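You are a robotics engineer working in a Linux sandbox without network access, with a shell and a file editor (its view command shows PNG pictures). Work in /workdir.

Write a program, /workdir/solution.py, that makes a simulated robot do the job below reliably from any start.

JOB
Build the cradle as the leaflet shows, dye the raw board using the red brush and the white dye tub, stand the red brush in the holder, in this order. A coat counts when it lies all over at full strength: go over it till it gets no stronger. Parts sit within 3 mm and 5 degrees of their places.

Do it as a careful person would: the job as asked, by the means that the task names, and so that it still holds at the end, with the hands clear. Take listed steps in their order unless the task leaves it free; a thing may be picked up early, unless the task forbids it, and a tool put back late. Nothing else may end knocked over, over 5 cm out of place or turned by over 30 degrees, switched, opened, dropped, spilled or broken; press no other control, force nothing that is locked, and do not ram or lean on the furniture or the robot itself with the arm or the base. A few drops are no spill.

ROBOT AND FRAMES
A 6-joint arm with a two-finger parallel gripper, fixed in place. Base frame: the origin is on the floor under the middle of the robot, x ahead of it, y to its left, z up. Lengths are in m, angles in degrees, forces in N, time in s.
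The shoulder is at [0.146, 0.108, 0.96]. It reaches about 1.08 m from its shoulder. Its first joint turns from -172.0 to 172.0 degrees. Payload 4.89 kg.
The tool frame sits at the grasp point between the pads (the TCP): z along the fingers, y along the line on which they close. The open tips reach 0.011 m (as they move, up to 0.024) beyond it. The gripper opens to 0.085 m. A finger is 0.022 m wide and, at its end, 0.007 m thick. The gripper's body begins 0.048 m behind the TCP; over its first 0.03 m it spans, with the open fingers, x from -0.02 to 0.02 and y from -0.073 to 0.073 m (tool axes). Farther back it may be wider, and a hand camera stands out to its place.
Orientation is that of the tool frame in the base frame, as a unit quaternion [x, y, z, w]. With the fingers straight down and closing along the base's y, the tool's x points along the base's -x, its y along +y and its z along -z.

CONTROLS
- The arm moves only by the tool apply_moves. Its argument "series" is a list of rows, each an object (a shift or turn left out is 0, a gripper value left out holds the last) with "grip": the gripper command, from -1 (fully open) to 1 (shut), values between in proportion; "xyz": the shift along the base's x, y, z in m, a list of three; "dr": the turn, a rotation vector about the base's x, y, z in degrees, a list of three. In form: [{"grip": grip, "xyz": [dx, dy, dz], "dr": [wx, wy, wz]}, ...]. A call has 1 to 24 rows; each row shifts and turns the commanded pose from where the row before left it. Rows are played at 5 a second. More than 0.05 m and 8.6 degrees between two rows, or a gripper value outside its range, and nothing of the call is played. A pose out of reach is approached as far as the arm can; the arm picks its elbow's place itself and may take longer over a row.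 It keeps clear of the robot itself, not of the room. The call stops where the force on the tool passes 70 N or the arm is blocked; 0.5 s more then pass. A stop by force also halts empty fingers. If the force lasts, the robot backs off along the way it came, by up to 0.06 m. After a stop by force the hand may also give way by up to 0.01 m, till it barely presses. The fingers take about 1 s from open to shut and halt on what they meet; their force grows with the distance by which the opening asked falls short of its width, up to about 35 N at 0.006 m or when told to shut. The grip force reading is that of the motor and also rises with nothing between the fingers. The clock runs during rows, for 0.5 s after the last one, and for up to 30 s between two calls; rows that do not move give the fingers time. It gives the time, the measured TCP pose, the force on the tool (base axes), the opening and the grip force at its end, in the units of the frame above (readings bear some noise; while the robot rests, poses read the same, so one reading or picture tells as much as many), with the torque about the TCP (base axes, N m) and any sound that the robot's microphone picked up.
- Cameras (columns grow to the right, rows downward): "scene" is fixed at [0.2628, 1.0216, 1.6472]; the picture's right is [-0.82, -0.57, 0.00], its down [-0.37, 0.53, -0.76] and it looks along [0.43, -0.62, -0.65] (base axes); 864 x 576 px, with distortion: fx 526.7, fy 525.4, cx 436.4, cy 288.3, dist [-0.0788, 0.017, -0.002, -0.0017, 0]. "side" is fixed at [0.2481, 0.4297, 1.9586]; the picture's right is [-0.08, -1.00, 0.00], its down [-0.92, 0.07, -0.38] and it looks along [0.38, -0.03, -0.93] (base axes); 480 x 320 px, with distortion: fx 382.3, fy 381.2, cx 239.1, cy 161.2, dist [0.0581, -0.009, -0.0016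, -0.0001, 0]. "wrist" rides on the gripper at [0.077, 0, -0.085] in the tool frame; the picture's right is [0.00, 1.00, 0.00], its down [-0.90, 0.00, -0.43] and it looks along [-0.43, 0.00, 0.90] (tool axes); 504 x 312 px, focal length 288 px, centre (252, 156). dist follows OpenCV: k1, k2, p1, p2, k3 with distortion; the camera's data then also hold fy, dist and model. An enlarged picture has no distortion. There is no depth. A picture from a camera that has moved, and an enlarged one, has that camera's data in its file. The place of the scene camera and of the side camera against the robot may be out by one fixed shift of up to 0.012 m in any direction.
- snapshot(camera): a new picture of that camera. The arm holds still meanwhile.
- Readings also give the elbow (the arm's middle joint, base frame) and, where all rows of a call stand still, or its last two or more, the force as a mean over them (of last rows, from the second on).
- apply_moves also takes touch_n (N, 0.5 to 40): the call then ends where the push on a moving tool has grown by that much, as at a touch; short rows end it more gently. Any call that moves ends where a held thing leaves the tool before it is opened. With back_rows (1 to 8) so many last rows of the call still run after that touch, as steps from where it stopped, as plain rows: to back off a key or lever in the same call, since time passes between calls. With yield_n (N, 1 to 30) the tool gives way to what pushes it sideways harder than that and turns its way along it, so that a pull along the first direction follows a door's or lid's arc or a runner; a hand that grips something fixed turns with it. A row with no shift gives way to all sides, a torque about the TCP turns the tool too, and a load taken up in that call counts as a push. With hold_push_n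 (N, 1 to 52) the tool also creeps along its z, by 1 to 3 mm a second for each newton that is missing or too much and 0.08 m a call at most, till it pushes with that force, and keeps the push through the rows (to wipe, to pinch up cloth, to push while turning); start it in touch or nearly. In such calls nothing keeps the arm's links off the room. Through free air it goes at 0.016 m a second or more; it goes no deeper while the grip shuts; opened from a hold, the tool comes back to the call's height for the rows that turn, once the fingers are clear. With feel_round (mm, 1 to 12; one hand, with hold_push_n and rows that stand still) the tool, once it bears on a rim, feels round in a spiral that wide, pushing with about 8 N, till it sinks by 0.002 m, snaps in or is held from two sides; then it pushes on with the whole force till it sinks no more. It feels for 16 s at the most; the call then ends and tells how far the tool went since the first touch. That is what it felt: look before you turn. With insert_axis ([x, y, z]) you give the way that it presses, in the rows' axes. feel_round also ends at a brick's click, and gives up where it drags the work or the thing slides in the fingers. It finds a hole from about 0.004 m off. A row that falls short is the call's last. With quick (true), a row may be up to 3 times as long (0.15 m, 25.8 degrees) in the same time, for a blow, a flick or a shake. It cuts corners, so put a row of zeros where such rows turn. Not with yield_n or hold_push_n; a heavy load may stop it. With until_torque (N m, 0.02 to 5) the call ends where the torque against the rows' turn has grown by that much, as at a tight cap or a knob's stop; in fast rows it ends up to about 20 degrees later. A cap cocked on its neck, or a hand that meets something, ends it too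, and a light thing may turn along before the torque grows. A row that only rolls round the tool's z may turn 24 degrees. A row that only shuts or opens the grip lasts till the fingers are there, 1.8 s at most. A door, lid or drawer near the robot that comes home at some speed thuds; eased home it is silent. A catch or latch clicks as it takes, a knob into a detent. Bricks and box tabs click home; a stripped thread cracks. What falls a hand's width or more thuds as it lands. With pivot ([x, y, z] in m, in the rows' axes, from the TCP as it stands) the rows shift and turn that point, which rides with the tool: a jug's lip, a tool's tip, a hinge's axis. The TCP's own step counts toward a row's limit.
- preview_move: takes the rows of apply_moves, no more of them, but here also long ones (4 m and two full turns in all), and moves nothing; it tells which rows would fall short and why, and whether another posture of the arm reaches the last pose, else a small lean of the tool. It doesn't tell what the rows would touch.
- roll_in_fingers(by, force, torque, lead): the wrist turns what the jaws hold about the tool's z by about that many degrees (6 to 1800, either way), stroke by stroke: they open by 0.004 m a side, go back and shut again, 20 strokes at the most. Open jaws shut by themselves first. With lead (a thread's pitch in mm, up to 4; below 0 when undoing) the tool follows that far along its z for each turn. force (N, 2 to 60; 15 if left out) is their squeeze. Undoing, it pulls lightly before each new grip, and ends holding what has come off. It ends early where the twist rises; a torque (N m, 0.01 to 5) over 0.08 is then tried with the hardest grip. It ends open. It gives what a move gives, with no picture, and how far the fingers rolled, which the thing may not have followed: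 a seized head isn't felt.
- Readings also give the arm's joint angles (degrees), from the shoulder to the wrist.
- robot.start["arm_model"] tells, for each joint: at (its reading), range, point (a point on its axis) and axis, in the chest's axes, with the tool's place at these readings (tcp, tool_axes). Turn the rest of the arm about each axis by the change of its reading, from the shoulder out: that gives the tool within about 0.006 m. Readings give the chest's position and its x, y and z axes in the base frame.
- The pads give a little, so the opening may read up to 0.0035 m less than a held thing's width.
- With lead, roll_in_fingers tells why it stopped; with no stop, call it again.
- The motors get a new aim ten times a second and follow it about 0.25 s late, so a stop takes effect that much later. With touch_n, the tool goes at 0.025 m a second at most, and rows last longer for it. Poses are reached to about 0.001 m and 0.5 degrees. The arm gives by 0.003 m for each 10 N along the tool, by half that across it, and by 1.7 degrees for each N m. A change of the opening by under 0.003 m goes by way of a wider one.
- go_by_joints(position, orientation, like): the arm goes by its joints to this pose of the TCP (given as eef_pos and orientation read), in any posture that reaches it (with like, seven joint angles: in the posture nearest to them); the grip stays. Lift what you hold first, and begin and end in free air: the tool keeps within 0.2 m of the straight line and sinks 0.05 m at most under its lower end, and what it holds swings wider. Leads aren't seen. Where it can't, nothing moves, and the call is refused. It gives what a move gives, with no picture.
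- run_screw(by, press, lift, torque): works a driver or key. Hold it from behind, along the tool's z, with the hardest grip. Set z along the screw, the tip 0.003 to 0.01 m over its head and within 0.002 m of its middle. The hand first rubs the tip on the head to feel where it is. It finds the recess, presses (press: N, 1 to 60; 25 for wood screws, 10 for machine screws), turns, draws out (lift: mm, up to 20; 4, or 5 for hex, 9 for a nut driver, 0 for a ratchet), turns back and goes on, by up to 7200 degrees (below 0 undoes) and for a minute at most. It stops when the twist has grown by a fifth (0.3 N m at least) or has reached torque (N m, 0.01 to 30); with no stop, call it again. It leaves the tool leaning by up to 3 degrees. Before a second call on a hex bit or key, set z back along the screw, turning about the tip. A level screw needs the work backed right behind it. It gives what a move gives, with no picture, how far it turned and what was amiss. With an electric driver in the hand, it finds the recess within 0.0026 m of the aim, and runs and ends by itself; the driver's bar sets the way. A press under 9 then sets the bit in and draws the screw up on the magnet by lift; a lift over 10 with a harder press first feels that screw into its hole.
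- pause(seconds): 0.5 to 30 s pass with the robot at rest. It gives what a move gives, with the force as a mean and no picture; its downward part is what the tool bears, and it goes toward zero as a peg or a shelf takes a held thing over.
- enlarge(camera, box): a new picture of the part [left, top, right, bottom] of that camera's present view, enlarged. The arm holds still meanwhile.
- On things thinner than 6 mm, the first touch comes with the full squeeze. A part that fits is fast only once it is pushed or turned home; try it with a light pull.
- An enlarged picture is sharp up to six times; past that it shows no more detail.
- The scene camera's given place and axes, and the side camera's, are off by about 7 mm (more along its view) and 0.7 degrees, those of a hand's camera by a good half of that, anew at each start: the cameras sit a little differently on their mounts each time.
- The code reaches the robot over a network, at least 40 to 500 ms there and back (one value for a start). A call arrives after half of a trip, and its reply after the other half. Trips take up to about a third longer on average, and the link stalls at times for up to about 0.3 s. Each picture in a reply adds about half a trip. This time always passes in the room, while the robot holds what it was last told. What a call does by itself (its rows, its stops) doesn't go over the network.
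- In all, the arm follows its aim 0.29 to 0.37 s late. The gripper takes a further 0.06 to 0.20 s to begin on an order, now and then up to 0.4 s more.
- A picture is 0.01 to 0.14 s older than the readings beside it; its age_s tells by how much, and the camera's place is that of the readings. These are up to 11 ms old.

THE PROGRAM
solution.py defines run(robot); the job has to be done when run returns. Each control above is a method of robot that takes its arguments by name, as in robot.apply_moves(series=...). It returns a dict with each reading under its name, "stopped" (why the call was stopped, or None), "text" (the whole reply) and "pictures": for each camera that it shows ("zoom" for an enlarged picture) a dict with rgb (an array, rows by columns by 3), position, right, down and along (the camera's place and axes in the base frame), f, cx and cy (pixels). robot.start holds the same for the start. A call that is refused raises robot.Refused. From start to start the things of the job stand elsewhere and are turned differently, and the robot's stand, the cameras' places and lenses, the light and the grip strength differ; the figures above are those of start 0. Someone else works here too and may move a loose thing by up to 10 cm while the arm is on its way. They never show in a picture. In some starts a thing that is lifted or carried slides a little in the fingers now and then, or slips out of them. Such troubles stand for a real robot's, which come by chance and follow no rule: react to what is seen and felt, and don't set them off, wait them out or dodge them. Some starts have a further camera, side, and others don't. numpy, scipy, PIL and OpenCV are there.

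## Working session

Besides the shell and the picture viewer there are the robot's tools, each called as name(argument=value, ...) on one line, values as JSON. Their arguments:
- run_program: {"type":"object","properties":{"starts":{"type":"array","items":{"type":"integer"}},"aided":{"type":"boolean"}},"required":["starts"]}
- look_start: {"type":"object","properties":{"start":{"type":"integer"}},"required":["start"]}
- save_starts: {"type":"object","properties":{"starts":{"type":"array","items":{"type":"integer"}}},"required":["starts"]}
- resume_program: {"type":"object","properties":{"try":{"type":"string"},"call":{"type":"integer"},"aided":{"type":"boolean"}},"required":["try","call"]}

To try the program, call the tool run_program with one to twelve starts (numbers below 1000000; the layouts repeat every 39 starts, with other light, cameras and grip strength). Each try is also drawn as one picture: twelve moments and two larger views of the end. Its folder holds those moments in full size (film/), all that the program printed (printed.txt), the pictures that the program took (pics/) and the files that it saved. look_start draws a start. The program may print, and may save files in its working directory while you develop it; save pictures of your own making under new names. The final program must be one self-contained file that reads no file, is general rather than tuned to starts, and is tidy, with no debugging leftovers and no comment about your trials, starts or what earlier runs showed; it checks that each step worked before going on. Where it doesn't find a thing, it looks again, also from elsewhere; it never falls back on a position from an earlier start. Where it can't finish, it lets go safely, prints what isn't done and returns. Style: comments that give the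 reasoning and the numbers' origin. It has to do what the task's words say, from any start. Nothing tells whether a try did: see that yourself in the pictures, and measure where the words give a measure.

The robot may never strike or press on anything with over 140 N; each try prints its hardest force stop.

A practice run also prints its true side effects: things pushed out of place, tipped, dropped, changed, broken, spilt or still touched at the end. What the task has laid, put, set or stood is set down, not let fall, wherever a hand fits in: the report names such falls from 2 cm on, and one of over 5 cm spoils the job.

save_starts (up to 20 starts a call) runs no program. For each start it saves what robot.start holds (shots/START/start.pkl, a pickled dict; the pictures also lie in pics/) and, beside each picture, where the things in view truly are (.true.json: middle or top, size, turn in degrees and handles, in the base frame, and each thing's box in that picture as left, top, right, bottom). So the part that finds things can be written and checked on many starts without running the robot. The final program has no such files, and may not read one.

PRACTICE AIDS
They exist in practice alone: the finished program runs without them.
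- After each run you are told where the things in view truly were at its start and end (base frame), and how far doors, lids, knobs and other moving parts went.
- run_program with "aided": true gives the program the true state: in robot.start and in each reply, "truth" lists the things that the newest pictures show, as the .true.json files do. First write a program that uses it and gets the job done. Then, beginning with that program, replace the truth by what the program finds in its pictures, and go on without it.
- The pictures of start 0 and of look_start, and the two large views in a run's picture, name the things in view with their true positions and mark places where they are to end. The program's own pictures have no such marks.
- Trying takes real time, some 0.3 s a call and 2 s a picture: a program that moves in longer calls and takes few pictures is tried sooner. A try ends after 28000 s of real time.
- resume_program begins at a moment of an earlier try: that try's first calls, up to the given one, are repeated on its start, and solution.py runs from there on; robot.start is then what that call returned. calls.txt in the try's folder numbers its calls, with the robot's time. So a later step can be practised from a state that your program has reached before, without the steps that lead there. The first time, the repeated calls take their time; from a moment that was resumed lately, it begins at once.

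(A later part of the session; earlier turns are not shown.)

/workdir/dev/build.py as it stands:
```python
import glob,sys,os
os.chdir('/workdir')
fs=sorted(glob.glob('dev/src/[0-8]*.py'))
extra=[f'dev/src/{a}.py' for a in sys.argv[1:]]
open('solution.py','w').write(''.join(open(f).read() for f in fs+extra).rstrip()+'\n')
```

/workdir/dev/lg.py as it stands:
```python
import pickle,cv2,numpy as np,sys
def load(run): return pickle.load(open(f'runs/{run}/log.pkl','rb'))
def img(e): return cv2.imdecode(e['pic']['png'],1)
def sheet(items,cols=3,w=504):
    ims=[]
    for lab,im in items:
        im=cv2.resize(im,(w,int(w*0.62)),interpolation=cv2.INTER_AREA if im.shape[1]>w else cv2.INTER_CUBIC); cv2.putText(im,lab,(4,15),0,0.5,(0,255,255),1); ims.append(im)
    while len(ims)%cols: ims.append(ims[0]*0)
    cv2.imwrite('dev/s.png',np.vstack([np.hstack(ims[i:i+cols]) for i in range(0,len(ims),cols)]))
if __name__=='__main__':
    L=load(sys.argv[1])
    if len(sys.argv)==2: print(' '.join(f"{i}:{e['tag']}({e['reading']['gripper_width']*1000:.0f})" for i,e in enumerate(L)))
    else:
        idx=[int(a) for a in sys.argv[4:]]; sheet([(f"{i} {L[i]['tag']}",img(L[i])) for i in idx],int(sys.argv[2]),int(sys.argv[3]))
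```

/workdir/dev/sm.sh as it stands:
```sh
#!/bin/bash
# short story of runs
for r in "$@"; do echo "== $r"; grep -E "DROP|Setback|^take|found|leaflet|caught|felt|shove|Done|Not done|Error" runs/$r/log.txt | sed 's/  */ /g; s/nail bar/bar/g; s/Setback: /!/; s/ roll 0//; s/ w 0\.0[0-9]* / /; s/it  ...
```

```bash
cd /workdir; python3 dev/build.py 90_dev; tail -3 solution.py | cut -c1-100; W=130 N=80 dev/sm.sh 045_start10 045_start4 045_start6; grep -n -B6 -A8 "fell short" runs/045_start211/log.txt | cut -c1-200 | head -70
```

```text
    except Trouble: raise
    except Exception: print(_tb.format_exc()); raise
Job.work=_dev_work
== 045_start10
 leaflet [359.7 48.8 0. ] -91.3 
DROP flip bearer 2
take bearer t=33.8 cost 4.3 at [20. 0. 26.] z [-0.09 -0.81 -0.57]
!(flip) slip
DROP flip bar 1
take bar t=85.8 cost 1.2 at [-7. 0. 29.] z [ 0.04 0.5 -0.87]
take bar t=154.9 cost 3.3 at [-67. 14. 9.] z [ 0.87 0. -0.5 ]
 felt False at [-3.4 0.3 0.3] in 35s
 felt False at [-3. 0.1 0.4] in 33s
!(flip) the bar would not go into its place
 found q0.87 [0.687 0.34 0.811] bearer err [-1.4 1.6 -0.6] yaw -0.3 tilt 90/90
 found q0.89 [ 0.726 -0.15 0.814] bar err [-0.5 0.7 -0.6] yaw -179.9 tilt 90/90
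take bearer t=353.4 cost 2.1 at [-34. 0. 28.] z [ 0.01 -0.17 -0.98]
take bearer t=448.0 cost 3.6 at [-11. -15. 11.] z [-0.15 -0.75 -0.64]
!slip
 found q0.79 [0.769 0.249 0.806] bearer err [-1. 0.7 -0.8] yaw -0.1 tilt 9/9
take bearer t=551.0 cost 0.7 at [-0. 0. 27.] z [ 0.15 0.01 -0.99]
take bar t=616.2 cost 7.0 at [-0. 0. 26.] z [-0. -0. -1.]
take bar t=687.3 cost 6.0 at [-73. 0. 28.] z [ 0.64 0. -0.77]
take bar t=753.8 cost 4.6 at [-67. 14. 9.] z [-0. 0.5 -0.87]
take bar t=828.8 cost 1.3 at [-7. 0. 29.] z [-0. -0.87 -0.5 ]
!the arm fell short of its aim
 found q0.87 [ 0.737 -0.159 0.868] bar err [-1.3 0.9 -0.5] yaw -60.0 tilt 90/90
take bar t=878.9 cost 1.8 at [-10. 0. 27.] z [ 0. -0.71 -0.71]
take board t=952.4 cost 0.5 at [-0. 0. 22.] z [ 0. 0. -1.]
!the board lies otherwise than was planned for
take board t=964.9 cost 1.9 at [-35. 0. 25.] z [-0. 0.5 -0.87]
Done: cradle built, board dyed, brush in its holder.
== 045_start4
 leaflet [361.4 34.7 0. ] -90.5 
DROP flip bearer 1
take bearer t=32.6 cost 1.4 at [ 7. 0. 29.] z [ 0.03 0.5 -0.87]
take bearer t=129.0 cost 1.3 at [ 7. 17. 11.] z [ 0.87 -0.01 -0.5 ]
 found q0.71 [0.773 0.547 0.812] bearer err [ 0.1 0.2 -0.2] yaw -0.1 tilt 90/90
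take bearer t=214.9 cost 3.9 roll 5 at [ 5. 0. 29.] z [-0. 0.34 -0.94]
take bearer t=275.9 cost 2.5 at [ -7. -17. 11.] z [ 0.03 0.5 -0.87]
take bearer t=342.7 cost 1.2 at [-7. 0. 29.] z [ 0. 0.87 -0.5 ]
!slip
 found q0.87 [0.777 0.47 0.8 ] bearer err [ 0.5 -0.3 -0.1] yaw 0.2
take bearer t=462.7 cost 0.6 at [-2. 0. 28.] z [ 0.07 -0.16 -0.98]
take bar t=537.7 cost 3.0 at [-19. 0. 26.] z [ 0.62 0.45 -0.64]
take bar t=595.7 cost 0.7 at [-0. 0. 26.] z [ 0. -0. -1.]
take board t=655.0 cost 0.5 at [-0. 0. 22.] z [ 0. -0. -1.]
!slip
 found q0.86 [0.794 0.199 0.8 ] board err [1.4 0.2 0.2] yaw -0.3
take board t=711.3 cost 3.3 at [-58. 0. 24.] z [ 0.01 0.17 -0.98]
Done: cradle built, board dyed, brush in its holder.
== 045_start6
 leaflet [369.1 61.3 0. ] -90.8 
DROP flip bearer 3
take bearer t=34.5 cost 1.3 at [-7. 0. 29.] z [ 0.02 -0.5 -0.87]
take bearer t=117.2 cost 5.6 roll -5 at [-11. -15. 11.] z [ 0. -0.64 -0.77]
 felt False at [-3.2 0. -0.2] in 33s
DROP flip bar 2
take bar t=254.2 cost 1.3 at [-7. 0. 29.] z [-0.49 0.11 -0.87]
take bar t=324.8 cost 0.8 at [-2. -0. 5.] z [ 0.01 0.87 -0.5 ]
 found q0.73 [0.591 0.452 0.812] bearer err [ 0.1 -1.3 -0.3] yaw 0.1 tilt 90/90
 found q0.77 [ 0.626 -0.13 0.836] bar err [ 0.1 -1.2 -0.2] yaw 179.4 tilt 180/180
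take bearer t=435.0 cost 4.8 roll 5 at [16. 0. 27.] z [ 0. 0. -1.]
take bearer t=507.4 cost 3.6 at [-7. 17. 11.] z [-0.02 0.5 -0.87]
take bearer t=594.0 cost 2.2 at [-11. 0. 26.] z [ 0.01 -0.57 -0.82]
take bar t=670.8 cost 4.9 at [-2. -0. 5.] z [-0.49 0.11 -0.87]
take bar t=741.9 cost 4.0 at [-22. 0. 27.] z [-0. 0.71 -0.71]
take bar t=810.9 cost 0.8 at [ 4. 0. 28.] z [-0.03 -0.26 -0.97]
take board t=875.2 cost 0.5 at [-0. 0. 22.] z [-0. -0. -1.]
!slip
 found q0.87 [0.634 0.164 0.8 ] board err [ 0.8 -1.6 0.1] yaw -0.0
take board t=924.8 cost 0.5 at [ 1. 0. 23.] z [ 0.01 0.09 -1. ]
!slip
 found q0.47 [0.635 0.166 0.802] board err [ 0.8 -0.2 2.3] yaw -0.2
take board t=987.7 cost 0.5 at [ 1. 0. 23.] z [ 0. 0.07 -1. ]
Done: cradle built, board dyed, brush in its holder.
105-   pressed left -0.9 off [ 0.7 -0. ] F [-0.65  0.17  3.02]
106-   seat True left -0.9 F [-0.65  0.17  3.02]
107-   sight #67/1 q0.87 nail bar err [1.3 0.5 0. ] yaw -131.2 tilt 90/90
108-take nail bar t=756.3 cost 1.3 roll 0 w 0.030 at [-7.  0. 29.] z [ 0.   -0.87 -0.5 ]
109-   sight #68/1 q0.84 nail bar err [0.9 0.3 0. ] yaw -131.6 tilt 90/90
110-   sight #69/1 q0.94 nail bar err [1.1 0.5 0. ] yaw -131.3 tilt 90/90
111:Setback: the arm fell short of its aim
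112-find_again nail bar [ 0.756 -0.209  0.868] # 70
113-Setback: the arm was stopped: stopped in row 1: the arm was blocked (arm near the robot's body); the commanded pose is now the measured one
114-find_again nail bar [ 0.756 -0.209  0.868] # 70
115-Setback: the arm was stopped: stopped in row 1: the arm was blocked (arm near the robot's body); the commanded pose is now the measured one
116-find_again nail bar [ 0.756 -0.209  0.868] # 70
117-Setback: the arm was stopped: stopped in row 1: the arm was blocked (arm near the robot's body); the commanded pose is now the measured one
118-find_again nail bar [ 0.756 -0.209  0.868] # 70
119-Setback: the arm was stopped: stopped in row 1: the arm was blocked (arm near the robot's body); the commanded pose is now the measured one
--
121-   sight #72/3 q0.82 nail bar err [1.1 0.2 0. ] yaw -89.6 tilt 90/90
122-   found q0.82 [ 0.756 -0.209  0.868] nail bar err [1.1 0.2 0. ] yaw -89.6 tilt 90/90
123-   staged 2.3 [-260.  120.    0.]
124-take nail bar t=814.0 cost 2.3 roll 0 w 0.030 at [ 7.  0. 29.] z [-0.   -0.87 -0.5 ]
125-   sight #73/1 q0.85 nail bar err [1.3 0.6 0. ] yaw -89.9 tilt 90/90
126-   sight #74/1 q0.54 nail bar err [1.7 0.3 0. ] yaw -89.9 tilt 90/90
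127:Setback: the arm fell short of its aim
128-find_again nail bar [ 0.756 -0.209  0.868] # 75
129-   sight #77/3 q0.83 nail bar err [1.  0.3 0. ] yaw -89.4 tilt 90/90
130-   found q0.83 [ 0.756 -0.209  0.868] nail bar err [1.  0.3 0. ] yaw -89.4 tilt 90/90
131-   staged 2.7 [-260.  120.    0.]
132-take nail bar t=855.3 cost 2.7 roll 0 w 0.030 at [-5.  0. 29.] z [ 0.   -0.87 -0.5 ]
133-   sight #78/1 q0.88 nail bar err [1.3 0.5 0. ] yaw -89.0 tilt 90/90
134-   sight #79/1 q0.73 nail bar err [ 1.  -1.8 -1.5] yaw -83.9 tilt 90/90
135-   hold #80 q0.84 moved [-10.7   0.8  -1.1] [ 0.  -1.3 -0.4] nail bar err [ 1.3 -0.3 -1.8] yaw -156.5 tilt 91/90
```

run_program(starts=[433,436,445,448,452,429,431,438,440,442,449,453], aided=true)

```text
start 433: the program ran to its end; ended at 1374 s after 756 calls; force stops 0; side effects: none; picture: runs/046_start433/film.png
truly, at the start (base frame, m): notched bearer middle [0.761, 0.546, 0.812], turned -93.0 degrees; short nail bar middle [0.78, -0.042, 0.818], turned -54.0 degrees; notched bearer middle [0.827, 0.491, 0.812], turned -90.0 degrees; short nail bar middle [0.897, -0.022, 0.818], turned -169.0 degrees; raw board middle [0.78, 0.221, 0.808], turned -80.0 degrees; red brush middle [0.928, -0.115, 0.886], turned -90.0 degrees; white dye tub middle [0.902, -0.235, 0.828], turned -78.0 degrees; holder top [0.928, -0.115, 0.804], turned -90.0 degrees
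truly, at the end (base frame, m): notched bearer middle [0.947, 0.19, 0.821], turned -90.0 degrees; short nail bar middle [0.906, 0.285, 0.838], turned -90.0 degrees; notched bearer middle [0.863, 0.19, 0.821], turned -90.0 degrees; short nail bar middle [0.905, 0.095, 0.838], turned -90.0 degrees; raw board middle [0.904, 0.189, 0.864], turned -90.0 degrees; red brush middle [0.928, -0.11, 0.886], turned -90.0 degrees; white dye tub middle [0.902, -0.235, 0.828], turned -78.0 degrees; holder top [0.928, -0.115, 0.804], turned -90.0 degrees
Done: cradle built, board dyed, brush in its holder. | setbacks 5

start 436: the program ran to its end; ended at 769 s after 405 calls; force stops 0; side effects: none; picture: runs/046_start436/film.png
truly, at the start (base frame, m): notched bearer middle [0.736, 0.455, 0.812], turned -92.0 degrees; short nail bar middle [0.749, -0.088, 0.818], turned 4.0 degrees; notched bearer middle [0.813, 0.525, 0.812], turned -90.0 degrees; short nail bar middle [0.826, -0.123, 0.818], turned 157.0 degrees; raw board middle [0.77, 0.171, 0.808], turned -86.0 degrees; red brush middle [0.928, -0.115, 0.886], turned -90.0 degrees; white dye tub middle [0.945, -0.025, 0.828], turned -80.0 degrees; holder top [0.928, -0.115, 0.804], turned -90.0 degrees
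truly, at the end (base frame, m): notched bearer middle [0.863, 0.19, 0.821], turned -90.0 degrees; short nail bar middle [0.905, 0.285, 0.838], turned -90.0 degrees; notched bearer middle [0.947, 0.19, 0.821], turned -90.0 degrees; short nail bar middle [0.905, 0.095, 0.838], turned -90.0 degrees; raw board middle [0.905, 0.191, 0.864], turned -90.0 degrees; red brush middle [0.927, -0.112, 0.886], turned -89.0 degrees; white dye tub middle [0.945, -0.025, 0.828], turned -80.0 degrees; holder top [0.928, -0.115, 0.804], turned -90.0 degrees
Done: cradle built, board dyed, brush in its holder. | setbacks 0

start 445: the program ran to its end; ended at 785 s after 412 calls; force stops 0; side effects: none; picture: runs/046_start445/film.png
truly, at the start (base frame, m): notched bearer middle [0.742, 0.391, 0.812], turned -94.0 degrees; short nail bar middle [0.742, -0.204, 0.818], turned 157.0 degrees; notched bearer middle [0.81, 0.455, 0.812], turned 83.0 degrees; short nail bar middle [0.852, -0.126, 0.818], turned -18.0 degrees; raw board middle [0.763, 0.123, 0.808], turned -109.0 degrees; red brush middle [0.928, -0.215, 0.886], turned -90.0 degrees; white dye tub middle [0.864, -0.338, 0.828], turned 52.0 degrees; holder top [0.928, -0.215, 0.804], turned -90.0 degrees
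truly, at the end (base frame, m): notched bearer middle [0.947, 0.09, 0.821], turned -90.0 degrees; short nail bar middle [0.905, 0.185, 0.838], turned -90.0 degrees; notched bearer middle [0.863, 0.09, 0.821], turned 90.0 degrees; short nail bar middle [0.905, -0.005, 0.838], turned -90.0 degrees; raw board middle [0.905, 0.09, 0.864], turned -90.0 degrees; red brush middle [0.929, -0.219, 0.886], turned -89.0 degrees; white dye tub middle [0.864, -0.338, 0.828], turned 52.0 degrees; holder top [0.928, -0.215, 0.804], turned -90.0 degrees
Done: cradle built, board dyed, brush in its holder. | setbacks 0

start 448: the program ran to its end; ended at 868 s after 420 calls; force stops 0; side effects: none; picture: runs/046_start448/film.png
truly, at the start (base frame, m): notched bearer middle [0.749, 0.517, 0.812], turned -85.0 degrees; short nail bar middle [0.756, -0.009, 0.818], turned -31.0 degrees; notched bearer middle [0.813, 0.526, 0.812], turned -93.0 degrees; short nail bar middle [0.842, -0.016, 0.818], turned -3.0 degrees; raw board middle [0.764, 0.249, 0.808], turned -87.0 degrees; red brush middle [0.928, -0.065, 0.886], turned -90.0 degrees; white dye tub middle [0.942, 0.038, 0.828], turned -6.0 degrees; holder top [0.928, -0.065, 0.804], turned -90.0 degrees
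truly, at the end (base frame, m): notched bearer middle [0.947, 0.24, 0.821], turned -90.0 degrees; short nail bar middle [0.905, 0.335, 0.838], turned -90.0 degrees; notched bearer middle [0.863, 0.24, 0.821], turned -90.0 degrees; short nail bar middle [0.905, 0.145, 0.838], turned -90.0 degrees; raw board middle [0.905, 0.24, 0.864], turned -90.0 degrees; red brush middle [0.928, -0.065, 0.886], turned -90.0 degrees; white dye tub middle [0.942, 0.038, 0.828], turned -6.0 degrees; holder top [0.928, -0.065, 0.804], turned -90.0 degrees
Done: cradle built, board dyed, brush in its holder. | setbacks 1

start 452: the program ran to its end; ended at 837 s after 437 calls; force stops 0; side effects: none; picture: runs/046_start452/film.png
truly, at the start (base frame, m): notched bearer middle [0.758, 0.541, 0.812], turned -92.0 degrees; short nail bar middle [0.753, -0.007, 0.818], turned 20.0 degrees; notched bearer middle [0.821, 0.57, 0.812], turned 84.0 degrees; short nail bar middle [0.887, -0.12, 0.818], turned -88.0 degrees; raw board middle [0.759, 0.283, 0.808], turned -74.0 degrees; red brush middle [0.928, -0.015, 0.886], turned -90.0 degrees; white dye tub middle [0.871, 0.08, 0.828], turned -112.0 degrees; holder top [0.928, -0.015, 0.804], turned -90.0 degrees
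truly, at the end (base frame, m): notched bearer middle [0.947, 0.29, 0.821], turned -90.0 degrees; short nail bar middle [0.905, 0.385, 0.838], turned -90.0 degrees; notched bearer middle [0.863, 0.29, 0.821], turned 90.0 degrees; short nail bar middle [0.904, 0.195, 0.838], turned -90.0 degrees; raw board middle [0.905, 0.291, 0.864], turned -90.0 degrees; red brush middle [0.93, -0.014, 0.886], turned -90.0 degrees; white dye tub middle [0.871, 0.08, 0.828], turned -112.0 degrees; holder top [0.928, -0.015, 0.804], turned -90.0 degrees
Done: cradle built, board dyed, brush in its holder. | setbacks 1

start 429: the program ran to its end; ended at 706 s after 396 calls; force stops 0; side effects: none; picture: runs/046_start429/film.png
truly, at the start (base frame, m): notched bearer middle [0.573, 0.597, 0.812], turned 92.0 degrees; short nail bar middle [0.613, 0.009, 0.818], turned 0.0 degrees; notched bearer middle [0.67, 0.578, 0.812], turned -86.0 degrees; short nail bar middle [0.667, 0.042, 0.818], turned 1.0 degrees; raw board middle [0.615, 0.274, 0.808], turned -95.0 degrees; red brush middle [0.778, -0.015, 0.886], turned -90.0 degrees; white dye tub middle [0.777, 0.097, 0.828], turned -91.0 degrees; holder top [0.778, -0.015, 0.804], turned -90.0 degrees
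truly, at the end (base frame, m): notched bearer middle [0.797, 0.29, 0.821], turned 90.0 degrees; short nail bar middle [0.755, 0.385, 0.838], turned -90.0 degrees; notched bearer middle [0.713, 0.29, 0.821], turned -90.0 degrees; short nail bar middle [0.755, 0.195, 0.838], turned -90.0 degrees; raw board middle [0.755, 0.291, 0.864], turned -90.0 degrees; red brush middle [0.778, -0.016, 0.886], turned -90.0 degrees; white dye tub middle [0.777, 0.097, 0.828], turned -91.0 degrees; holder top [0.778, -0.015, 0.804], turned -90.0 degrees
Done: cradle built, board dyed, brush in its holder. | setbacks 0

start 431: the program ran to its end; ended at 863 s after 426 calls; force stops 0; side effects: none; picture: runs/046_start431/film.png
truly, at the start (base frame, m): notched bearer middle [0.71, 0.55, 0.812], turned -89.0 degrees; short nail bar middle [0.705, -0.006, 0.818], turned 163.0 degrees; notched bearer middle [0.768, 0.525, 0.812], turned -85.0 degrees; short nail bar middle [0.789, -0.176, 0.818], turned 107.0 degrees; raw board middle [0.708, 0.244, 0.808], turned -88.0 degrees; red brush middle [0.878, -0.065, 0.886], turned -90.0 degrees; white dye tub middle [0.841, 0.027, 0.828], turned 40.0 degrees; holder top [0.878, -0.065, 0.804], turned -90.0 degrees
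truly, at the end (base frame, m): notched bearer middle [0.897, 0.24, 0.821], turned -90.0 degrees; short nail bar middle [0.856, 0.335, 0.838], turned -90.0 degrees; notched bearer middle [0.813, 0.24, 0.821], turned -90.0 degrees; short nail bar middle [0.856, 0.144, 0.838], turned -90.0 degrees; raw board middle [0.854, 0.24, 0.864], turned -90.0 degrees; red brush middle [0.877, -0.065, 0.886], turned -90.0 degrees; white dye tub middle [0.841, 0.027, 0.828], turned 40.0 degrees; holder top [0.878, -0.065, 0.804], turned -90.0 degrees
Done: cradle built, board dyed, brush in its holder. | setbacks 0

start 438: the program ran to its end; ended at 810 s after 423 calls; force stops 0; side effects: none; picture: runs/046_start438/film.png
truly, at the start (base frame, m): notched bearer middle [0.66, 0.572, 0.812], turned -91.0 degrees; short nail bar middle [0.653, -0.024, 0.818], turned 177.0 degrees; notched bearer middle [0.709, 0.555, 0.812], turned -89.0 degrees; short nail bar middle [0.731, 0.023, 0.818], turned -14.0 degrees; raw board middle [0.646, 0.216, 0.808], turned -90.0 degrees; red brush middle [0.828, -0.065, 0.886], turned -90.0 degrees; white dye tub middle [0.841, 0.051, 0.828], turned -77.0 degrees; holder top [0.828, -0.065, 0.804], turned -90.0 degrees
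truly, at the end (base frame, m): notched bearer middle [0.847, 0.24, 0.821], turned -90.0 degrees; short nail bar middle [0.805, 0.335, 0.838], turned -90.0 degrees; notched bearer middle [0.763, 0.24, 0.821], turned -90.0 degrees; short nail bar middle [0.805, 0.144, 0.838], turned -90.0 degrees; raw board middle [0.805, 0.241, 0.864], turned -90.0 degrees; red brush middle [0.828, -0.065, 0.886], turned -89.0 degrees; white dye tub middle [0.841, 0.051, 0.828], turned -77.0 degrees; holder top [0.828, -0.065, 0.804], turned -90.0 degrees
Done: cradle built, board dyed, brush in its holder. | setbacks 2

start 440: the program ran to its end; ended at 860 s after 412 calls; force stops 0; side effects: none; picture: runs/046_start440/film.png
truly, at the start (base frame, m): notched bearer middle [0.706, 0.603, 0.812], turned -92.0 degrees; short nail bar middle [0.833, -0.112, 0.818], turned 47.0 degrees; notched bearer middle [0.776, 0.616, 0.812], turned -85.0 degrees; short nail bar middle [0.747, 0.05, 0.818], turned -62.0 degrees; raw board middle [0.716, 0.276, 0.808], turned -91.0 degrees; red brush middle [0.878, -0.015, 0.886], turned -90.0 degrees; white dye tub middle [0.894, 0.086, 0.828], turned -93.0 degrees; holder top [0.878, -0.015, 0.804], turned -90.0 degrees
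truly, at the end (base frame, m): notched bearer middle [0.897, 0.289, 0.821], turned -90.0 degrees; short nail bar middle [0.855, 0.195, 0.838], turned -90.0 degrees; notched bearer middle [0.813, 0.29, 0.821], turned -90.0 degrees; short nail bar middle [0.855, 0.385, 0.838], turned -90.0 degrees; raw board middle [0.855, 0.29, 0.864], turned -90.0 degrees; red brush middle [0.877, -0.011, 0.886], turned -90.0 degrees; white dye tub middle [0.894, 0.086, 0.828], turned -93.0 degrees; holder top [0.878, -0.015, 0.804], turned -90.0 degrees
Done: cradle built, board dyed, brush in its holder. | setbacks 0

start 442: the program ran to its end; ended at 797 s after 396 calls; force stops 0; side effects: none; picture: runs/046_start442/film.png
truly, at the start (base frame, m): notched bearer middle [0.694, 0.438, 0.812], turned -90.0 degrees; short nail bar middle [0.738, -0.044, 0.818], turned 23.0 degrees; notched bearer middle [0.745, 0.465, 0.812], turned -88.0 degrees; short nail bar middle [0.852, -0.068, 0.818], turned -4.0 degrees; raw board middle [0.72, 0.169, 0.808], turned 80.0 degrees; red brush middle [0.878, -0.165, 0.886], turned -90.0 degrees; white dye tub middle [0.785, -0.279, 0.828], turned 81.0 degrees; holder top [0.878, -0.165, 0.804], turned -90.0 degrees
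truly, at the end (base frame, m): notched bearer middle [0.897, 0.14, 0.821], turned -90.0 degrees; short nail bar middle [0.854, 0.236, 0.838], turned -90.0 degrees; notched bearer middle [0.813, 0.14, 0.821], turned -90.0 degrees; short nail bar middle [0.855, 0.045, 0.838], turned -90.0 degrees; raw board middle [0.856, 0.141, 0.864], turned 90.0 degrees; red brush middle [0.877, -0.166, 0.886], turned -90.0 degrees; white dye tub middle [0.785, -0.279, 0.828], turned 81.0 degrees; holder top [0.878, -0.165, 0.804], turned -90.0 degrees
Done: cradle built, board dyed, brush in its holder. | setbacks 0

start 449: the program ran to its end; ended at 829 s after 411 calls; force stops 0; side effects: none; picture: runs/046_start449/film.png
truly, at the start (base frame, m): notched bearer middle [0.648, 0.43, 0.812], turned -98.0 degrees; short nail bar middle [0.643, -0.059, 0.818], turned -1.0 degrees; notched bearer middle [0.723, 0.483, 0.812], turned -87.0 degrees; short nail bar middle [0.738, -0.038, 0.818], turned 32.0 degrees; raw board middle [0.667, 0.171, 0.808], turned -88.0 degrees; red brush middle [0.828, -0.115, 0.886], turned -90.0 degrees; white dye tub middle [0.855, -0.009, 0.828], turned 91.0 degrees; holder top [0.828, -0.115, 0.804], turned -90.0 degrees
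truly, at the end (base frame, m): notched bearer middle [0.847, 0.19, 0.821], turned -90.0 degrees; short nail bar middle [0.805, 0.285, 0.838], turned -90.0 degrees; notched bearer middle [0.763, 0.19, 0.821], turned -90.0 degrees; short nail bar middle [0.805, 0.095, 0.838], turned -90.0 degrees; raw board middle [0.806, 0.19, 0.864], turned -90.0 degrees; red brush middle [0.827, -0.115, 0.886], turned -90.0 degrees; white dye tub middle [0.855, -0.009, 0.828], turned 91.0 degrees; holder top [0.828, -0.115, 0.804], turned -90.0 degrees
Done: cradle built, board dyed, brush in its holder. | setbacks 0

start 453: the program ran to its end; ended at 793 s after 445 calls; force stops 0; side effects: none; picture: runs/046_start453/film.png
truly, at the start (base frame, m): notched bearer middle [0.702, 0.495, 0.812], turned -98.0 degrees; short nail bar middle [0.709, -0.04, 0.818], turned -14.0 degrees; notched bearer middle [0.774, 0.487, 0.812], turned -95.0 degrees; short nail bar middle [0.797, -0.036, 0.818], turned 169.0 degrees; raw board middle [0.709, 0.226, 0.808], turned -91.0 degrees; red brush middle [0.878, -0.115, 0.886], turned -90.0 degrees; white dye tub middle [0.81, -0.2, 0.828], turned 10.0 degrees; holder top [0.878, -0.115, 0.804], turned -90.0 degrees
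truly, at the end (base frame, m): notched bearer middle [0.897, 0.19, 0.821], turned -90.0 degrees; short nail bar middle [0.856, 0.285, 0.838], turned -90.0 degrees; notched bearer middle [0.813, 0.19, 0.821], turned -90.0 degrees; short nail bar middle [0.855, 0.094, 0.838], turned -90.0 degrees; raw board middle [0.854, 0.191, 0.864], turned -90.0 degrees; red brush middle [0.878, -0.119, 0.886], turned -90.0 degrees; white dye tub middle [0.81, -0.2, 0.828], turned 10.0 degrees; holder top [0.878, -0.115, 0.804], turned -90.0 degrees
Done: cradle built, board dyed, brush in its holder. | setbacks 2
```

```bash
cd /workdir; cut -c1-170 runs/046_start433/log.txt | head -150
```

```text
survey [0.9044 0.1893 0.7999] 89.97 cam [-0.8  0.8  0.3] [-0.11  0.17 -0.18] front 0.205 
   leaflet [361.2  34.5   0. ] -90.5  
   holder [-304.7  -23.2    0. ] 0.6  
   red brush [-298.7  -23.1   86.5] 90.6 err [-0.6 -0.4  0.4] 
   white dye tub [-423.2    3.5    0. ] -131.7 err [-1.4  1.1 -0.1] 
   board [ 31.6 124.8   0. ] -79.7 err [-0.4 -0.1  0.2] yaw 0.3 
   bearer [356.4 143.9   0. ] -93.2 err [-0.4 -0.2 -0.1] yaw -0.2 
   bearer [300.9  77.7   0. ] -89.7 err [-0.2 -0.8 -0.1] yaw 0.3 
   nail bar [-231.7  125.2    0. ] 36.0 err [-0.9 -0.4 -0.1] yaw -0.0 
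   nail bar [-211.9    8.     0. ] -78.9 err [-0.8 -0.6 -0.1] yaw 0.1
take bearer t=34.4 cost 0.8 roll 0 w 0.024 at [ 5.  0. 29.] z [ 0.02  0.34 -0.94]
   sight #8/1 q0.91 bearer err [-0.4 -0.1 -0.1] yaw -0.3
   sight #9/1 q0.87 bearer err [ 0.1  0.1 -0.1] yaw -0.3
   hold #10 q0.89 moved [ 0.2 -0.5  1.3] [-0.   0.9 -0. ] bearer err [-0.5 -1.1  0.7] yaw -0.3 tilt 1/1
   hold #11 q0.83 moved [0.3 0.2 0.1] [ 0.  -0.1 -0. ] bearer err [-0.5 -1.6  1.7] yaw -0.3 tilt 0/1
   pressed left 2.2 off [ 0.1 -0.2] F [ 1.53 -2.68  3.16]
   seat True left 2.2 F [ 1.53 -2.68  3.16]
   sight #12/1 q0.84 bearer err [-0.7 -0.6 -0.1] yaw 0.0
take bearer t=108.3 cost 2.9 roll 5 w 0.024 at [14.  0. 28.] z [ 0.   -0.09 -1.  ]
   sight #13/1 q0.87 bearer err [-0.5 -0.6 -0.1] yaw 0.3
   sight #14/1 q0.83 bearer err [-0.3 -0.9 -0.1] yaw 0.4
   hold #15 q0.96 moved [ 0.8 -0.3 -0.6] [-0.  -0.5 -0.1] bearer err [ 0.1 -1.2 -1.1] yaw -0.5 tilt 5/4
   hold #16 q0.99 moved [ 0.1 -0.2  0.6] [ 0.  -0.5 -0.1] bearer err [-0.2 -0.4 -1. ] yaw -0.2 tilt 1/1
   pressed left 1.3 off [-0.1 -0.1] F [ 1.49 -1.33  3.44]
   seat True left 1.3 F [ 1.49 -1.33  3.44]
   sight #17/1 q0.95 bearer err [-0.7 -0.1 -0.1] yaw 0.1
take nail bar t=166.6 cost 3.0 roll 0 w 0.030 at [-21.   0.  28.] z [ 0.52  0.38 -0.77]
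   sight #18/1 q0.96 nail bar err [-0.6 -0.5 -0.1] yaw -0.0
   sight #19/1 q0.97 nail bar err [-0.3 -0.5 -0.1] yaw 0.0
   hold #20 q0.84 moved [-0.2 -0.4  0.1] [0. 0. 0.] nail bar err [-0.7 -0.5  0.3] yaw 0.0
   hold #21 q0.91 moved [ 0.2 -0.3 -0.5] [ 0.  -0.3  0.1] nail bar err [-1.  -1.1  0.1] yaw -0.2
   pressed left -0.3 off [ 0.3 -0.4] F [1.15 1.7  5.11]
   seat True left -0.3 F [1.15 1.7  5.11]
   sight #22/1 q0.78 nail bar err [-0.9 -0.9 -0.1] yaw 0.3
take nail bar t=222.3 cost 0.7 roll 0 w 0.030 at [-0.  0. 26.] z [ 0. -0. -1.]
   sight #23/1 q0.93 nail bar err [-0.5 -0.8 -0.1] yaw 0.2
   sight #24/1 q0.91 nail bar err [-0.4 -1.3 -0.1] yaw 0.3
   hold #25 q0.95 moved [ 0.  -0.8  0.7] [-0.  -0.7  0.1] nail bar err [-0.2 -0.3  0.6] yaw 0.4
   hold #26 q0.93 moved [-0.9  0.1 -0.7] [ 0. -0. -0.] nail bar err [-0.1 -0.9  0.3] yaw -0.3
   pressed left 0.5 off [0.5 0.3] F [ 0.02 -0.54  2.75]
   seat True left 0.5 F [ 0.02 -0.54  2.75]
   sight #27/1 q0.79 nail bar err [-0.3 -0.5 -0.1] yaw -0.1
take board t=278.3 cost 0.5 roll 0 w 0.056 at [-0.  0. 22.] z [ 0. -0. -1.]
   sight #28/1 q0.91 board err [-0.4 -0.4  0.2] yaw 0.2
   sight #29/1 q0.93 board err [-0.3  0.2  0.2] yaw 0.3
   hold #30 q0.98 moved [-0.  -0.3 -0.9] [-0.   0.  -0.1] board err [-0.8  0.1 -1.2] yaw -0.2
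   hold #31 q0.79 moved [ 0.2  0.3 -0.3] [ 0.  -0.4 -0.2] board err [ 0.1 -0.2 -1. ] yaw -0.1
   pressed left -1.1 off [-0.3 -0.8] F [0.   0.48 2.93]
   seat True left -1.1 F [0.   0.48 2.93]
   sight #32/1 q0.93 board err [-0.5 -0.3  0.2] yaw -0.1
   sight #33/1 q0.86 white dye tub err [-0.5 -0.3 -0.1]
   sight #36/3 q0.67 red brush err [ 0.  -0.6 -1. ]
take red brush t=352.1 cost 0.2 roll 0 w 0.012 at [50.  2.  6.] z [ 0.44  0.01 -0.9 ]
   sight #37/1 q0.89 red brush err [-0.  -0.2 -1. ]
   sight #38/1 q0.86 red brush err [ 0.5 -0.6 -1. ]
   hold #39 q0.87 moved [1.  0.6 0.6] [ 0.  -0.1 -0.6] red brush err [-0.  -0.9 -0.8]
   hold #40 q0.89 moved [-2.6 -0.1 -0. ] [ 0.   0.  -0.1] red brush err [-0.4 -0.5 -0.4]
   sight #40/1 q0.89 board err [-0.6 -0.5  0.2] yaw -0.1
   coat #40 [24, 24, 24, 24, 25, 24, 24, 24, 23, 22, 23, 23, 24, 25, 23, 23]
   hold #41 q0.86 moved [-0.2 -0.   0.1] [-0.  -0.  -0.1] red brush err [-0.7 -0.7 -0.2] tilt 0/1
   sight #41/1 q0.81 white dye tub err [-0.4 -0.7 -0.1]
   hold #42 q0.89 moved [-0.5 -0.5 -0. ] [0.  0.  0.3] red brush err [-0.1 -0.6 -1. ]
   paint F [-0.4, 0.4, 2.2, 2.7, 4.0, 3.2, 2.7, 1.8, 1.7, 2.5, 3.5, 3.5, 2.9, 2.1, 2.6, -0.3]
   hold #43 q0.86 moved [ 0.6  0.2 -0.1] [ 0.   0.1 -0.3] red brush err [-0.6 -1.  -0.5]
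   sight #43/1 q0.82 white dye tub err [-0.1 -0.5 -0.1]
   hold #44 q0.89 moved [-1.3 -0.3 -0.2] [-0.  -0.1  0.3] red brush err [-0.1 -0.8 -0.8]
   paint F [-0.3, -0.3, 2.1, 2.9, 2.3, 3.5, 3.2, 2.8, 2.8, 3.1, 2.7, 3.6, 3.3, 2.5, 2.3, -0.3]
   hold #45 q0.90 moved [-0.5 -0.1  0.3] [ 0.  0. -0.] red brush err [ 0.6 -0.9 -0.2]
   sight #45/1 q0.89 board err [-0.3 -0.8  0.2] yaw -0.1
   coat #45 [33, 33, 34, 35, 36, 37, 36, 33, 30, 28, 30, 32, 32, 33, 32, 30]
   hold #46 q0.86 moved [ 0.1  0.3 -0.3] [ 0.  -0.  -0.3] red brush err [-0.3 -0.3 -0.8]
   sight #46/1 q0.83 white dye tub err [-0.2 -0.5 -0.1]
   hold #47 q0.91 moved [-0.1 -0.2  0.2] [ 0.  -0.1  0.2] red brush err [-0.1 -1.3 -1.2]
   paint F [-0.3, -0.1, 1.7, 2.3, 2.3, 3.1, 2.4, 2.0, 2.8, 3.0, 2.3, 3.0, 2.9, 3.2, 2.9, -0.1]
   hold #48 q0.86 moved [0.1 0.1 0.2] [ 0.   0.1 -0.1] red brush err [-0.2 -0.6 -0.7]
   sight #48/1 q0.81 white dye tub err [-0.1 -0.8 -0.1]
Setback: it slipped out of the fingers
find_again red brush [0.912 0.021 0.972] # 49
   sight #51/3 q0.22 red brush NONE red brush err [  1.7  -5.9 126. ] tilt 0/59
   found q0.39 [0.91  0.024 0.843] red brush err [-0.  -0.4  1.9] tilt 58/59
take red brush t=653.9 cost 2.3 roll 0 w 0.016 at [57.  0. 24.] z [ 0.02 -0.47 -0.88]
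   sight #52/1 q0.69 red brush err [-0.1 -0.4  1.9] tilt 58/59
   sight #53/1 q0.66 red brush err [-0.  -0.1  1.9] tilt 58/59
Setback: it slipped out of the fingers
find_again red brush [0.91  0.024 0.848] # 54
   sight #56/3 q0.70 red brush err [-0.3 -0.1 -0.4] tilt 56/57
   found q0.38 [0.91  0.029 0.845] red brush err [-0.3 -0.1  3. ] tilt 56/57
take red brush t=702.0 cost 2.3 roll 0 w 0.016 at [57.  0. 24.] z [ 0.02 -0.44 -0.9 ]
   sight #57/1 q0.70 red brush err [-0.3  0.2  3. ] tilt 56/57
   sight #58/1 q0.68 red brush err [-0.2  0.3  3. ] tilt 56/57
   hold #59 q0.78 moved [-0.7  0.1 -0.5] [ 0.1 -0.6  0.2] red brush err [-0.2 -0.6  2.5] tilt 56/57
   hold #60 q0.84 moved [ 0.1 -0.9  0.4] [ 0.  -0.1 -0. ] red brush err [-0.7  2.2  1.1] tilt 0/2
   pressed left 0.9 off [-0.7 -0.5] F [-1.2   0.47  5.77]
   seat True left 0.9 F [-1.2   0.47  5.77]
   sight #63/3 q0.59 red brush err [ 0.  -0.6 -0.8] tilt 4/4
   sight #64/1 q0.88 white dye tub err [-0.6 -0.4 -0.1]
   sight #67/3 q0.70 red brush err [ 0.4 -0.5 -1. ] tilt 4/4
take red brush t=807.1 cost 0.2 roll 0 w 0.012 at [50. -2.  6.] z [ 0.36 -0.05 -0.93]
   sight #68/1 q0.87 red brush err [ 0.8 -0.1 -1. ] tilt 4/4
   sight #69/1 q0.82 red brush err [ 0.4 -0.3 -1. ] tilt 4/4
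   hold #70 q0.83 moved [ 1.3 -1.1 -0.7] [0.1 0.  1.2] red brush err [ 0.1 -0.5 -0.4] tilt 4/4
   hold #71 q0.87 moved [ 0.3 -0.1  0. ] [-0.   0.   0.1] red brush err [-1.1 -0.8 -0.1]
   sight #71/1 q0.76 white dye tub err [-0.2 -0.5 -0.1]
   hold #72 q0.88 moved [-0.9  0.4  0. ] [-0.   0.  -0.2] red brush err [ 0.2 -0.8 -0.9]
   paint F [-0.1, 0.1, 2.4, 2.7, 3.0, 3.4, 2.9, 2.1, 2.8, 2.6, 2.3, 3.0, 2.8, 2.5, 2.2, -0.2]
Setback: it slipped out of the fingers
find_again red brush [ 0.899 -0.131  0.967] # 73
   sight #75/3 q0.23 red brush NONE red brush err [ 29.4 -18.9 160.8] tilt 0/90
   found q0.67 [ 0.87  -0.107  0.8  ] red brush err [-0.5 -1.3 -0.1] tilt 90/90
take red brush t=929.7 cost 5.6 roll 0 w 0.016 at [42.  0. 29.] z [ 0.04  0.5  -0.87]
   sight #76/1 q0.78 red brush err [-0.2 -1.3 -0.1] tilt 90/90
   sight #77/1 q0.59 red brush err [-0.4 -1.3 -0.1] tilt 90/90
   hold #78 q0.70 moved [-0.9 -0.7 -1.6] [ 0. -0. -0.] red brush err [-0.2 -1.2 -2.1] tilt 90/90
   hold #79 q0.78 moved [-1.8  0.3  1. ] [ 0.   0.7 -0.1] red brush err [-0.  -0.2 -1.2] tilt 1/1
   pressed left -0.8 off [-0.  -0.5] F [0.8  0.   4.32]
   seat True left -0.8 F [0.8  0.   4.32]
   sight #82/3 q0.70 red brush err [-0.7 -1.2 -1.3]
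   sight #83/1 q0.90 white dye tub err [-0.5 -0.2 -0.1]
   sight #86/3 q0.68 red brush err [-0.5 -0.9 -1.3]
take red brush t=1043.2 cost 0.2 roll 0 w 0.012 at [50. -2.  6.] z [ 0.35  0.01 -0.93]
   sight #87/1 q0.84 red brush err [ 0.3 -1.  -1.3]
   sight #88/1 q0.74 red brush err [ 0.3 -1.1 -1.3]
   hold #89 q0.87 moved [ 1.4 -1.2 -0.4] [0.  0.2 1.4] red brush err [-0.8 -0.5 -0.7] tilt 1/1
   hold #90 q0.87 moved [ 0.1 -0.1 -0.4] [ 0.  -0.1  0.3] red brush err [-0.  -0.5  0. ]
   sight #90/1 q0.80 white dye tub err [-0.3 -0.6 -0.1]
   hold #91 q0.89 moved [-0.4  0.5  0.1] [ 0.  -0.  -0.3] red brush err [ 0.  -0.9 -0.4]
   paint F [-0.1, 0.8, 2.5, 2.9, 2.2, 2.9, 2.8, 2.8, 2.0, 2.5, 2.9, 3.4, 2.1, 2.6, 2.1, -0.3]
   hold #92 q0.86 moved [ 0.  -0.5  0.1] [ 0.  -0.   0.5] red brush err [-0.1 -0.8 -0.7]
   sight #92/1 q0.80 white dye tub err [-0.7 -0.4 -0.1]
   hold #93 q0.89 moved [-0.5  0.4  0.1] [-0.   0.  -0.4] red brush err [-0.4 -0.3 -0.7] tilt 1/1
   paint F [-0.7, 0.3, 1.8, 2.2, 3.1, 3.9, 3.0, 3.5, 2.6, 2.2, 3.1, 3.4, 3.1, 3.4, 2.7, -0.3]
   hold #94 q0.92 moved [-0.3  0.3 -0.1] [ 0.   0.  -0.1] red brush err [ 0.1 -1.1 -1.6]
   sight #94/1 q0.88 board err [-0.7 -0.4  0.2] yaw -0.1
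   coat #94 [32, 33, 34, 36, 35, 37, 36, 33, 30, 28, 31, 33, 32, 34, 32, 31]
Setback: it slipped out of the fingers
find_again red brush [ 0.915 -0.054  0.964] # 95
   sight #97/3 q0.19 red brush NONE red brush err [ -0.5  -7.4 122.7] tilt 0/63
   found q0.48 [ 0.916 -0.045  0.837] red brush err [-0.5 -1.   1.8] tilt 62/63
take red brush t=1241.8 cost 2.0 roll 0 w 0.016 at [57.  0. 24.] z [ 0.01  0.53 -0.85]
   sight #98/1 q0.66 red brush NONE red brush err [-0.5 -1.   1.8] tilt 62/63
Setback: the red brush is not where it was
find_again red brush [ 0.916 -0.045  0.837] # 99
   sight #101/3 q0.72 red brush err [-0.6 -0.4 -1.1] tilt 62/63
   found q0.72 [ 0.915 -0.044  0.838] red brush err [-0.6 -0.3  2.2] tilt 62/63
take red brush t=1271.8 cost 2.0 roll 0 w 0.016 at [57.  0. 24.] z [ 0.01  0.53 -0.85]
   sight #102/1 q0.75 red brush err [-0.5 -0.7  2.2] tilt 62/63
   sight #103/1 q0.76 red brush err [-0.5 -3.8  2.2] tilt 62/63
   hold #104 q0.38 moved [ -8.8  -0.4 -17.1] [-0.  -0.1 -0.1] red brush err [  0.   -3.6 -17.2] tilt 62/63
   hold #105 q0.49 moved [-1.6  0.1  2.4] [-0.   0.3  0.1] red brush err [ -0.1 -11.4  -5.8] tilt 0/4
   pressed left 3.8 off [0.1 1.1] F [ 0.39 -1.99  5.71]
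```

```bash
cd /workdir; W=110 N=40 dev/sm.sh 046_start448 046_start452 046_start438 046_start453; grep -h coat runs/046_*/log.txt | grep -v "\[[0-9, ]*\] *$" | head; grep -h coat runs/046_*/log.txt | cut -c1-110
```

```text
== 046_start448
 leaflet [364. 45.1 0. ] -90.3 
take bearer t=39.1 cost 1.0 at [ 7. 0. 29.] z [-0.04 0.5 -0.87]
take bearer t=106.2 cost 2.1 at [ 2. 0. 28.] z [ 0.01 0.17 -0.98]
take bar t=171.0 cost 3.4 at [-21. 0. 28.] z [ 0.33 0.55 -0.77]
take bar t=249.1 cost 0.8 at [ 1. 0. 27.] z [-0. -0.09 -1. ]
!slip
 found q0.89 [ 0.835 -0.006 0.799] bar err [-1.5 -0.1 -0.6] yaw 0.3
take bar t=305.3 cost 0.7 at [-0. 0. 26.] z [ 0. 0. -1.]
take board t=372.0 cost 0.5 at [-0. 0. 22.] z [-0. 0. -1.]
take red brush t=461.4 cost 0.5 at [49. 3. 6.] z [ 0.58 0.01 -0.81]
Done: cradle built, board dyed, brush in its holder.
== 046_start452
 leaflet [368.4 37.4 0. ] -90.4 
take bearer t=37.0 cost 1.8 at [24. 0. 29.] z [ 0.02 0.57 -0.82]
take bearer t=102.1 cost 1.8 at [36. 0. 29.] z [ 0.04 0.34 -0.94]
 felt True at [ 0.3 -0.2 -2.1] in 2s
take bar t=167.1 cost 1.6 at [-16. 0. 28.] z [ 0.57 0.02 -0.82]
!the bar is not where it was
 found q0.84 [ 0.927 -0.067 0.8 ] bar err [ 1. -0.2 -0.1] yaw 0.4
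take bar t=214.7 cost 1.9 at [-16. 0. 28.] z [-0.2 0.54 -0.82]
take bar t=282.6 cost 5.8 at [-73. 0. 28.] z [ 0.64 -0.06 -0.77]
 felt True at [-2.4 -0.4 -3.7] in 6s
take board t=354.7 cost 0.6 at [-2. 0. 24.] z [-0.05 0.17 -0.98]
take red brush t=431.0 cost 0.3 at [49. -3. 6.] z [ 0.52 0.01 -0.86]
Done: cradle built, board dyed, brush in its holder.
== 046_start438
 leaflet [376.9 52.7 0. ] -93.4 
take bearer t=33.5 cost 1.9 at [ 4. 0. 29.] z [ 0. 0.26 -0.97]
!the bearer lies otherwise than was planned for
take bearer t=64.2 cost 0.6 at [-4. 0. 29.] z [-0. -0.26 -0.97]
!the bearer lies otherwise than was planned for
take bearer t=82.1 cost 0.6 at [-4. 0. 29.] z [-0. -0.26 -0.97]
take bearer t=137.7 cost 2.8 roll 5 at [-4. 0. 29.] z [ 0. -0.26 -0.97]
take bar t=201.2 cost 2.3 at [-15. 0. 26.] z [-0.04 -0.76 -0.64]
take bar t=274.1 cost 0.7 at [-0. 0. 26.] z [ 0. 0. -1.]
take board t=326.3 cost 0.5 at [-0. 0. 22.] z [ 0. 0. -1.]
take red brush t=403.5 cost 0.7 at [49. 4. 6.] z [ 0.71 -0.01 -0.7 ]
Done: cradle built, board dyed, brush in its holder.
== 046_start453
 leaflet [361.1 35.1 0. ] -90.4 
take bearer t=30.9 cost 0.6 at [-2. 0. 28.] z [-0.02 -0.17 -0.98]
take bearer t=103.2 cost 2.2 at [ 4. 0. 29.] z [ 0.02 0.26 -0.97]
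!the bearer lies otherwise than was planned for
take bearer t=124.8 cost 2.3 roll 5 at [ 2. 0. 28.] z [ 0.01 0.17 -0.98]
take bar t=183.1 cost 3.2 at [-19. 0. 26.] z [ 0.18 0.74 -0.64]
take bar t=238.7 cost 0.8 at [-0. 0. 26.] z [-0. -0. -1.]
take board t=292.8 cost 0.5 at [-0. 0. 22.] z [ 0. 0. -1.]
take red brush t=362.4 cost 0.3 at [50. -2. 6.] z [ 0.43 0.01 -0.9 ]
!slip
 found q0.47 [ 0.856 -0.03 0.834] red brush err [1.2 0.5 1.1] tilt 65/65
take red brush t=688.8 cost 1.7 at [49. 0. 9.] z [ 0.02 0.42 -0.91]
Done: cradle built, board dyed, brush in its holder.
   coat #40 [22, 22, 23, 23, 22, 21, 21, 22, 23, 22, 22, 24, 23, 23, 23, 22]
   coat #45 [33, 33, 35, 34, 33, 32, 29, 29, 35, 38, 39, 36, 37, 36, 35, 33]
   coat #50 [33, 34, 35, 34, 34, 32, 30, 29, 35, 38, 39, 37, 37, 37, 35, 33]
   coat #40 [19, 20, 21, 20, 19, 19, 19, 20, 20, 20, 20, 21, 21, 20, 20, 20]
   coat #45 [30, 31, 32, 31, 31, 29, 26, 27, 32, 34, 36, 35, 33, 34, 33, 30]
   coat #50 [31, 31, 33, 31, 31, 29, 26, 27, 32, 34, 36, 35, 34, 34, 33, 30]
   coat #40 [24, 24, 24, 24, 25, 24, 24, 24, 23, 22, 23, 23, 24, 25, 23, 23]
   coat #45 [33, 33, 34, 35, 36, 37, 36, 33, 30, 28, 30, 32, 32, 33, 32, 30]
   coat #94 [32, 33, 34, 36, 35, 37, 36, 33, 30, 28, 31, 33, 32, 34, 32, 31]
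   coat #40 [20, 20, 21, 21, 20, 20, 19, 20, 21, 21, 21, 22, 21, 21, 21, 21]
   coat #45 [31, 33, 34, 31, 32, 31, 29, 31, 33, 36, 37, 35, 36, 35, 33, 32]
   coat #50 [32, 34, 35, 32, 34, 31, 29, 31, 34, 37, 38, 36, 36, 35, 34, 33]
   coat #43 [16, 17, 17, 17, 16, 16, 16, 16, 17, 17, 17, 18, 17, 17, 18, 17]
   coat #48 [31, 32, 33, 30, 32, 31, 29, 30, 34, 36, 38, 37, 37, 36, 34, 33]
   coat #53 [31, 31, 32, 30, 32, 31, 29, 30, 33, 36, 38, 37, 37, 36, 34, 33]
   coat #40 [19, 19, 20, 20, 18, 18, 18, 18, 20, 19, 19, 20, 19, 20, 20, 19]
   coat #45 [30, 32, 33, 31, 32, 30, 28, 29, 33, 36, 37, 35, 35, 34, 33, 32]
   coat #50 [31, 33, 34, 32, 32, 30, 28, 30, 33, 36, 37, 34, 35, 34, 33, 32]
   coat #40 [17, 18, 18, 17, 18, 18, 18, 19, 16, 17, 17, 17, 18, 18, 17, 17]
   coat #45 [31, 30, 32, 34, 32, 32, 32, 31, 32, 32, 35, 36, 34, 36, 36, 33]
   coat #50 [31, 30, 32, 34, 32, 32, 31, 30, 31, 31, 34, 35, 33, 36, 36, 32]
   coat #40 [24, 24, 25, 25, 23, 23, 23, 23, 25, 24, 24, 25, 24, 24, 25, 24]
   coat #45 [32, 33, 35, 32, 33, 31, 29, 32, 34, 37, 38, 36, 37, 36, 34, 33]
   coat #50 [32, 33, 34, 32, 33, 31, 29, 31, 34, 37, 38, 36, 36, 36, 34, 33]
   coat #46 [21, 21, 22, 22, 21, 20, 21, 21, 22, 22, 21, 22, 22, 22, 22, 21]
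   coat #51 [31, 32, 33, 32, 33, 31, 29, 29, 33, 36, 38, 37, 36, 36, 33, 33]
   coat #56 [30, 31, 33, 31, 32, 31, 29, 28, 32, 35, 37, 36, 35, 34, 33, 32]
   coat #40 [26, 26, 27, 27, 26, 25, 25, 26, 27, 27, 27, 28, 26, 27, 27, 26]
   coat #45 [31, 33, 34, 32, 32, 31, 29, 29, 34, 36, 37, 35, 36, 35, 33, 32]
   coat #50 [31, 33, 34, 32, 33, 30, 29, 29, 33, 36, 37, 35, 36, 35, 33, 32]
   coat #45 [19, 19, 20, 20, 19, 19, 18, 19, 20, 20, 20, 20, 20, 20, 20, 19]
   coat #50 [31, 31, 33, 31, 32, 30, 28, 30, 34, 35, 37, 36, 35, 34, 33, 32]
   coat #55 [30, 31, 33, 31, 31, 30, 28, 29, 33, 34, 36, 35, 34, 34, 32, 32]
   coat #42 [15, 15, 16, 16, 14, 14, 14, 14, 16, 15, 15, 16, 15, 16, 16, 15]
   coat #47 [32, 32, 34, 32, 33, 31, 29, 29, 34, 36, 38, 35, 36, 35, 34, 32]
   coat #52 [32, 32, 34, 32, 33, 31, 29, 29, 34, 35, 37, 35, 35, 35, 34, 32]
```

```bash
cd /workdir; tail -8 runs/046_start433/log.txt | cut -c1-160; python3 dev/lg.py 046_start433 3 504 98 102 103 104 105 59
```

```text
   sight #103/1 q0.76 red brush err [-0.5 -3.8  2.2] tilt 62/63
   hold #104 q0.38 moved [ -8.8  -0.4 -17.1] [-0.  -0.1 -0.1] red brush err [  0.   -3.6 -17.2] tilt 62/63
   hold #105 q0.49 moved [-1.6  0.1  2.4] [-0.   0.3  0.1] red brush err [ -0.1 -11.4  -5.8] tilt 0/4
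   pressed left 3.8 off [0.1 1.1] F [ 0.39 -1.99  5.71]
   seat True left 3.8 F [ 0.39 -1.99  5.71]
   sight #108/3 q0.58 red brush err [-0.3 -0.5 -0.7] tilt 5/6
   sight #110/2 q0.89 board err [-0.8 -0.2  0.2] yaw -0.1
Done: cradle built, board dyed, brush in its holder.
```

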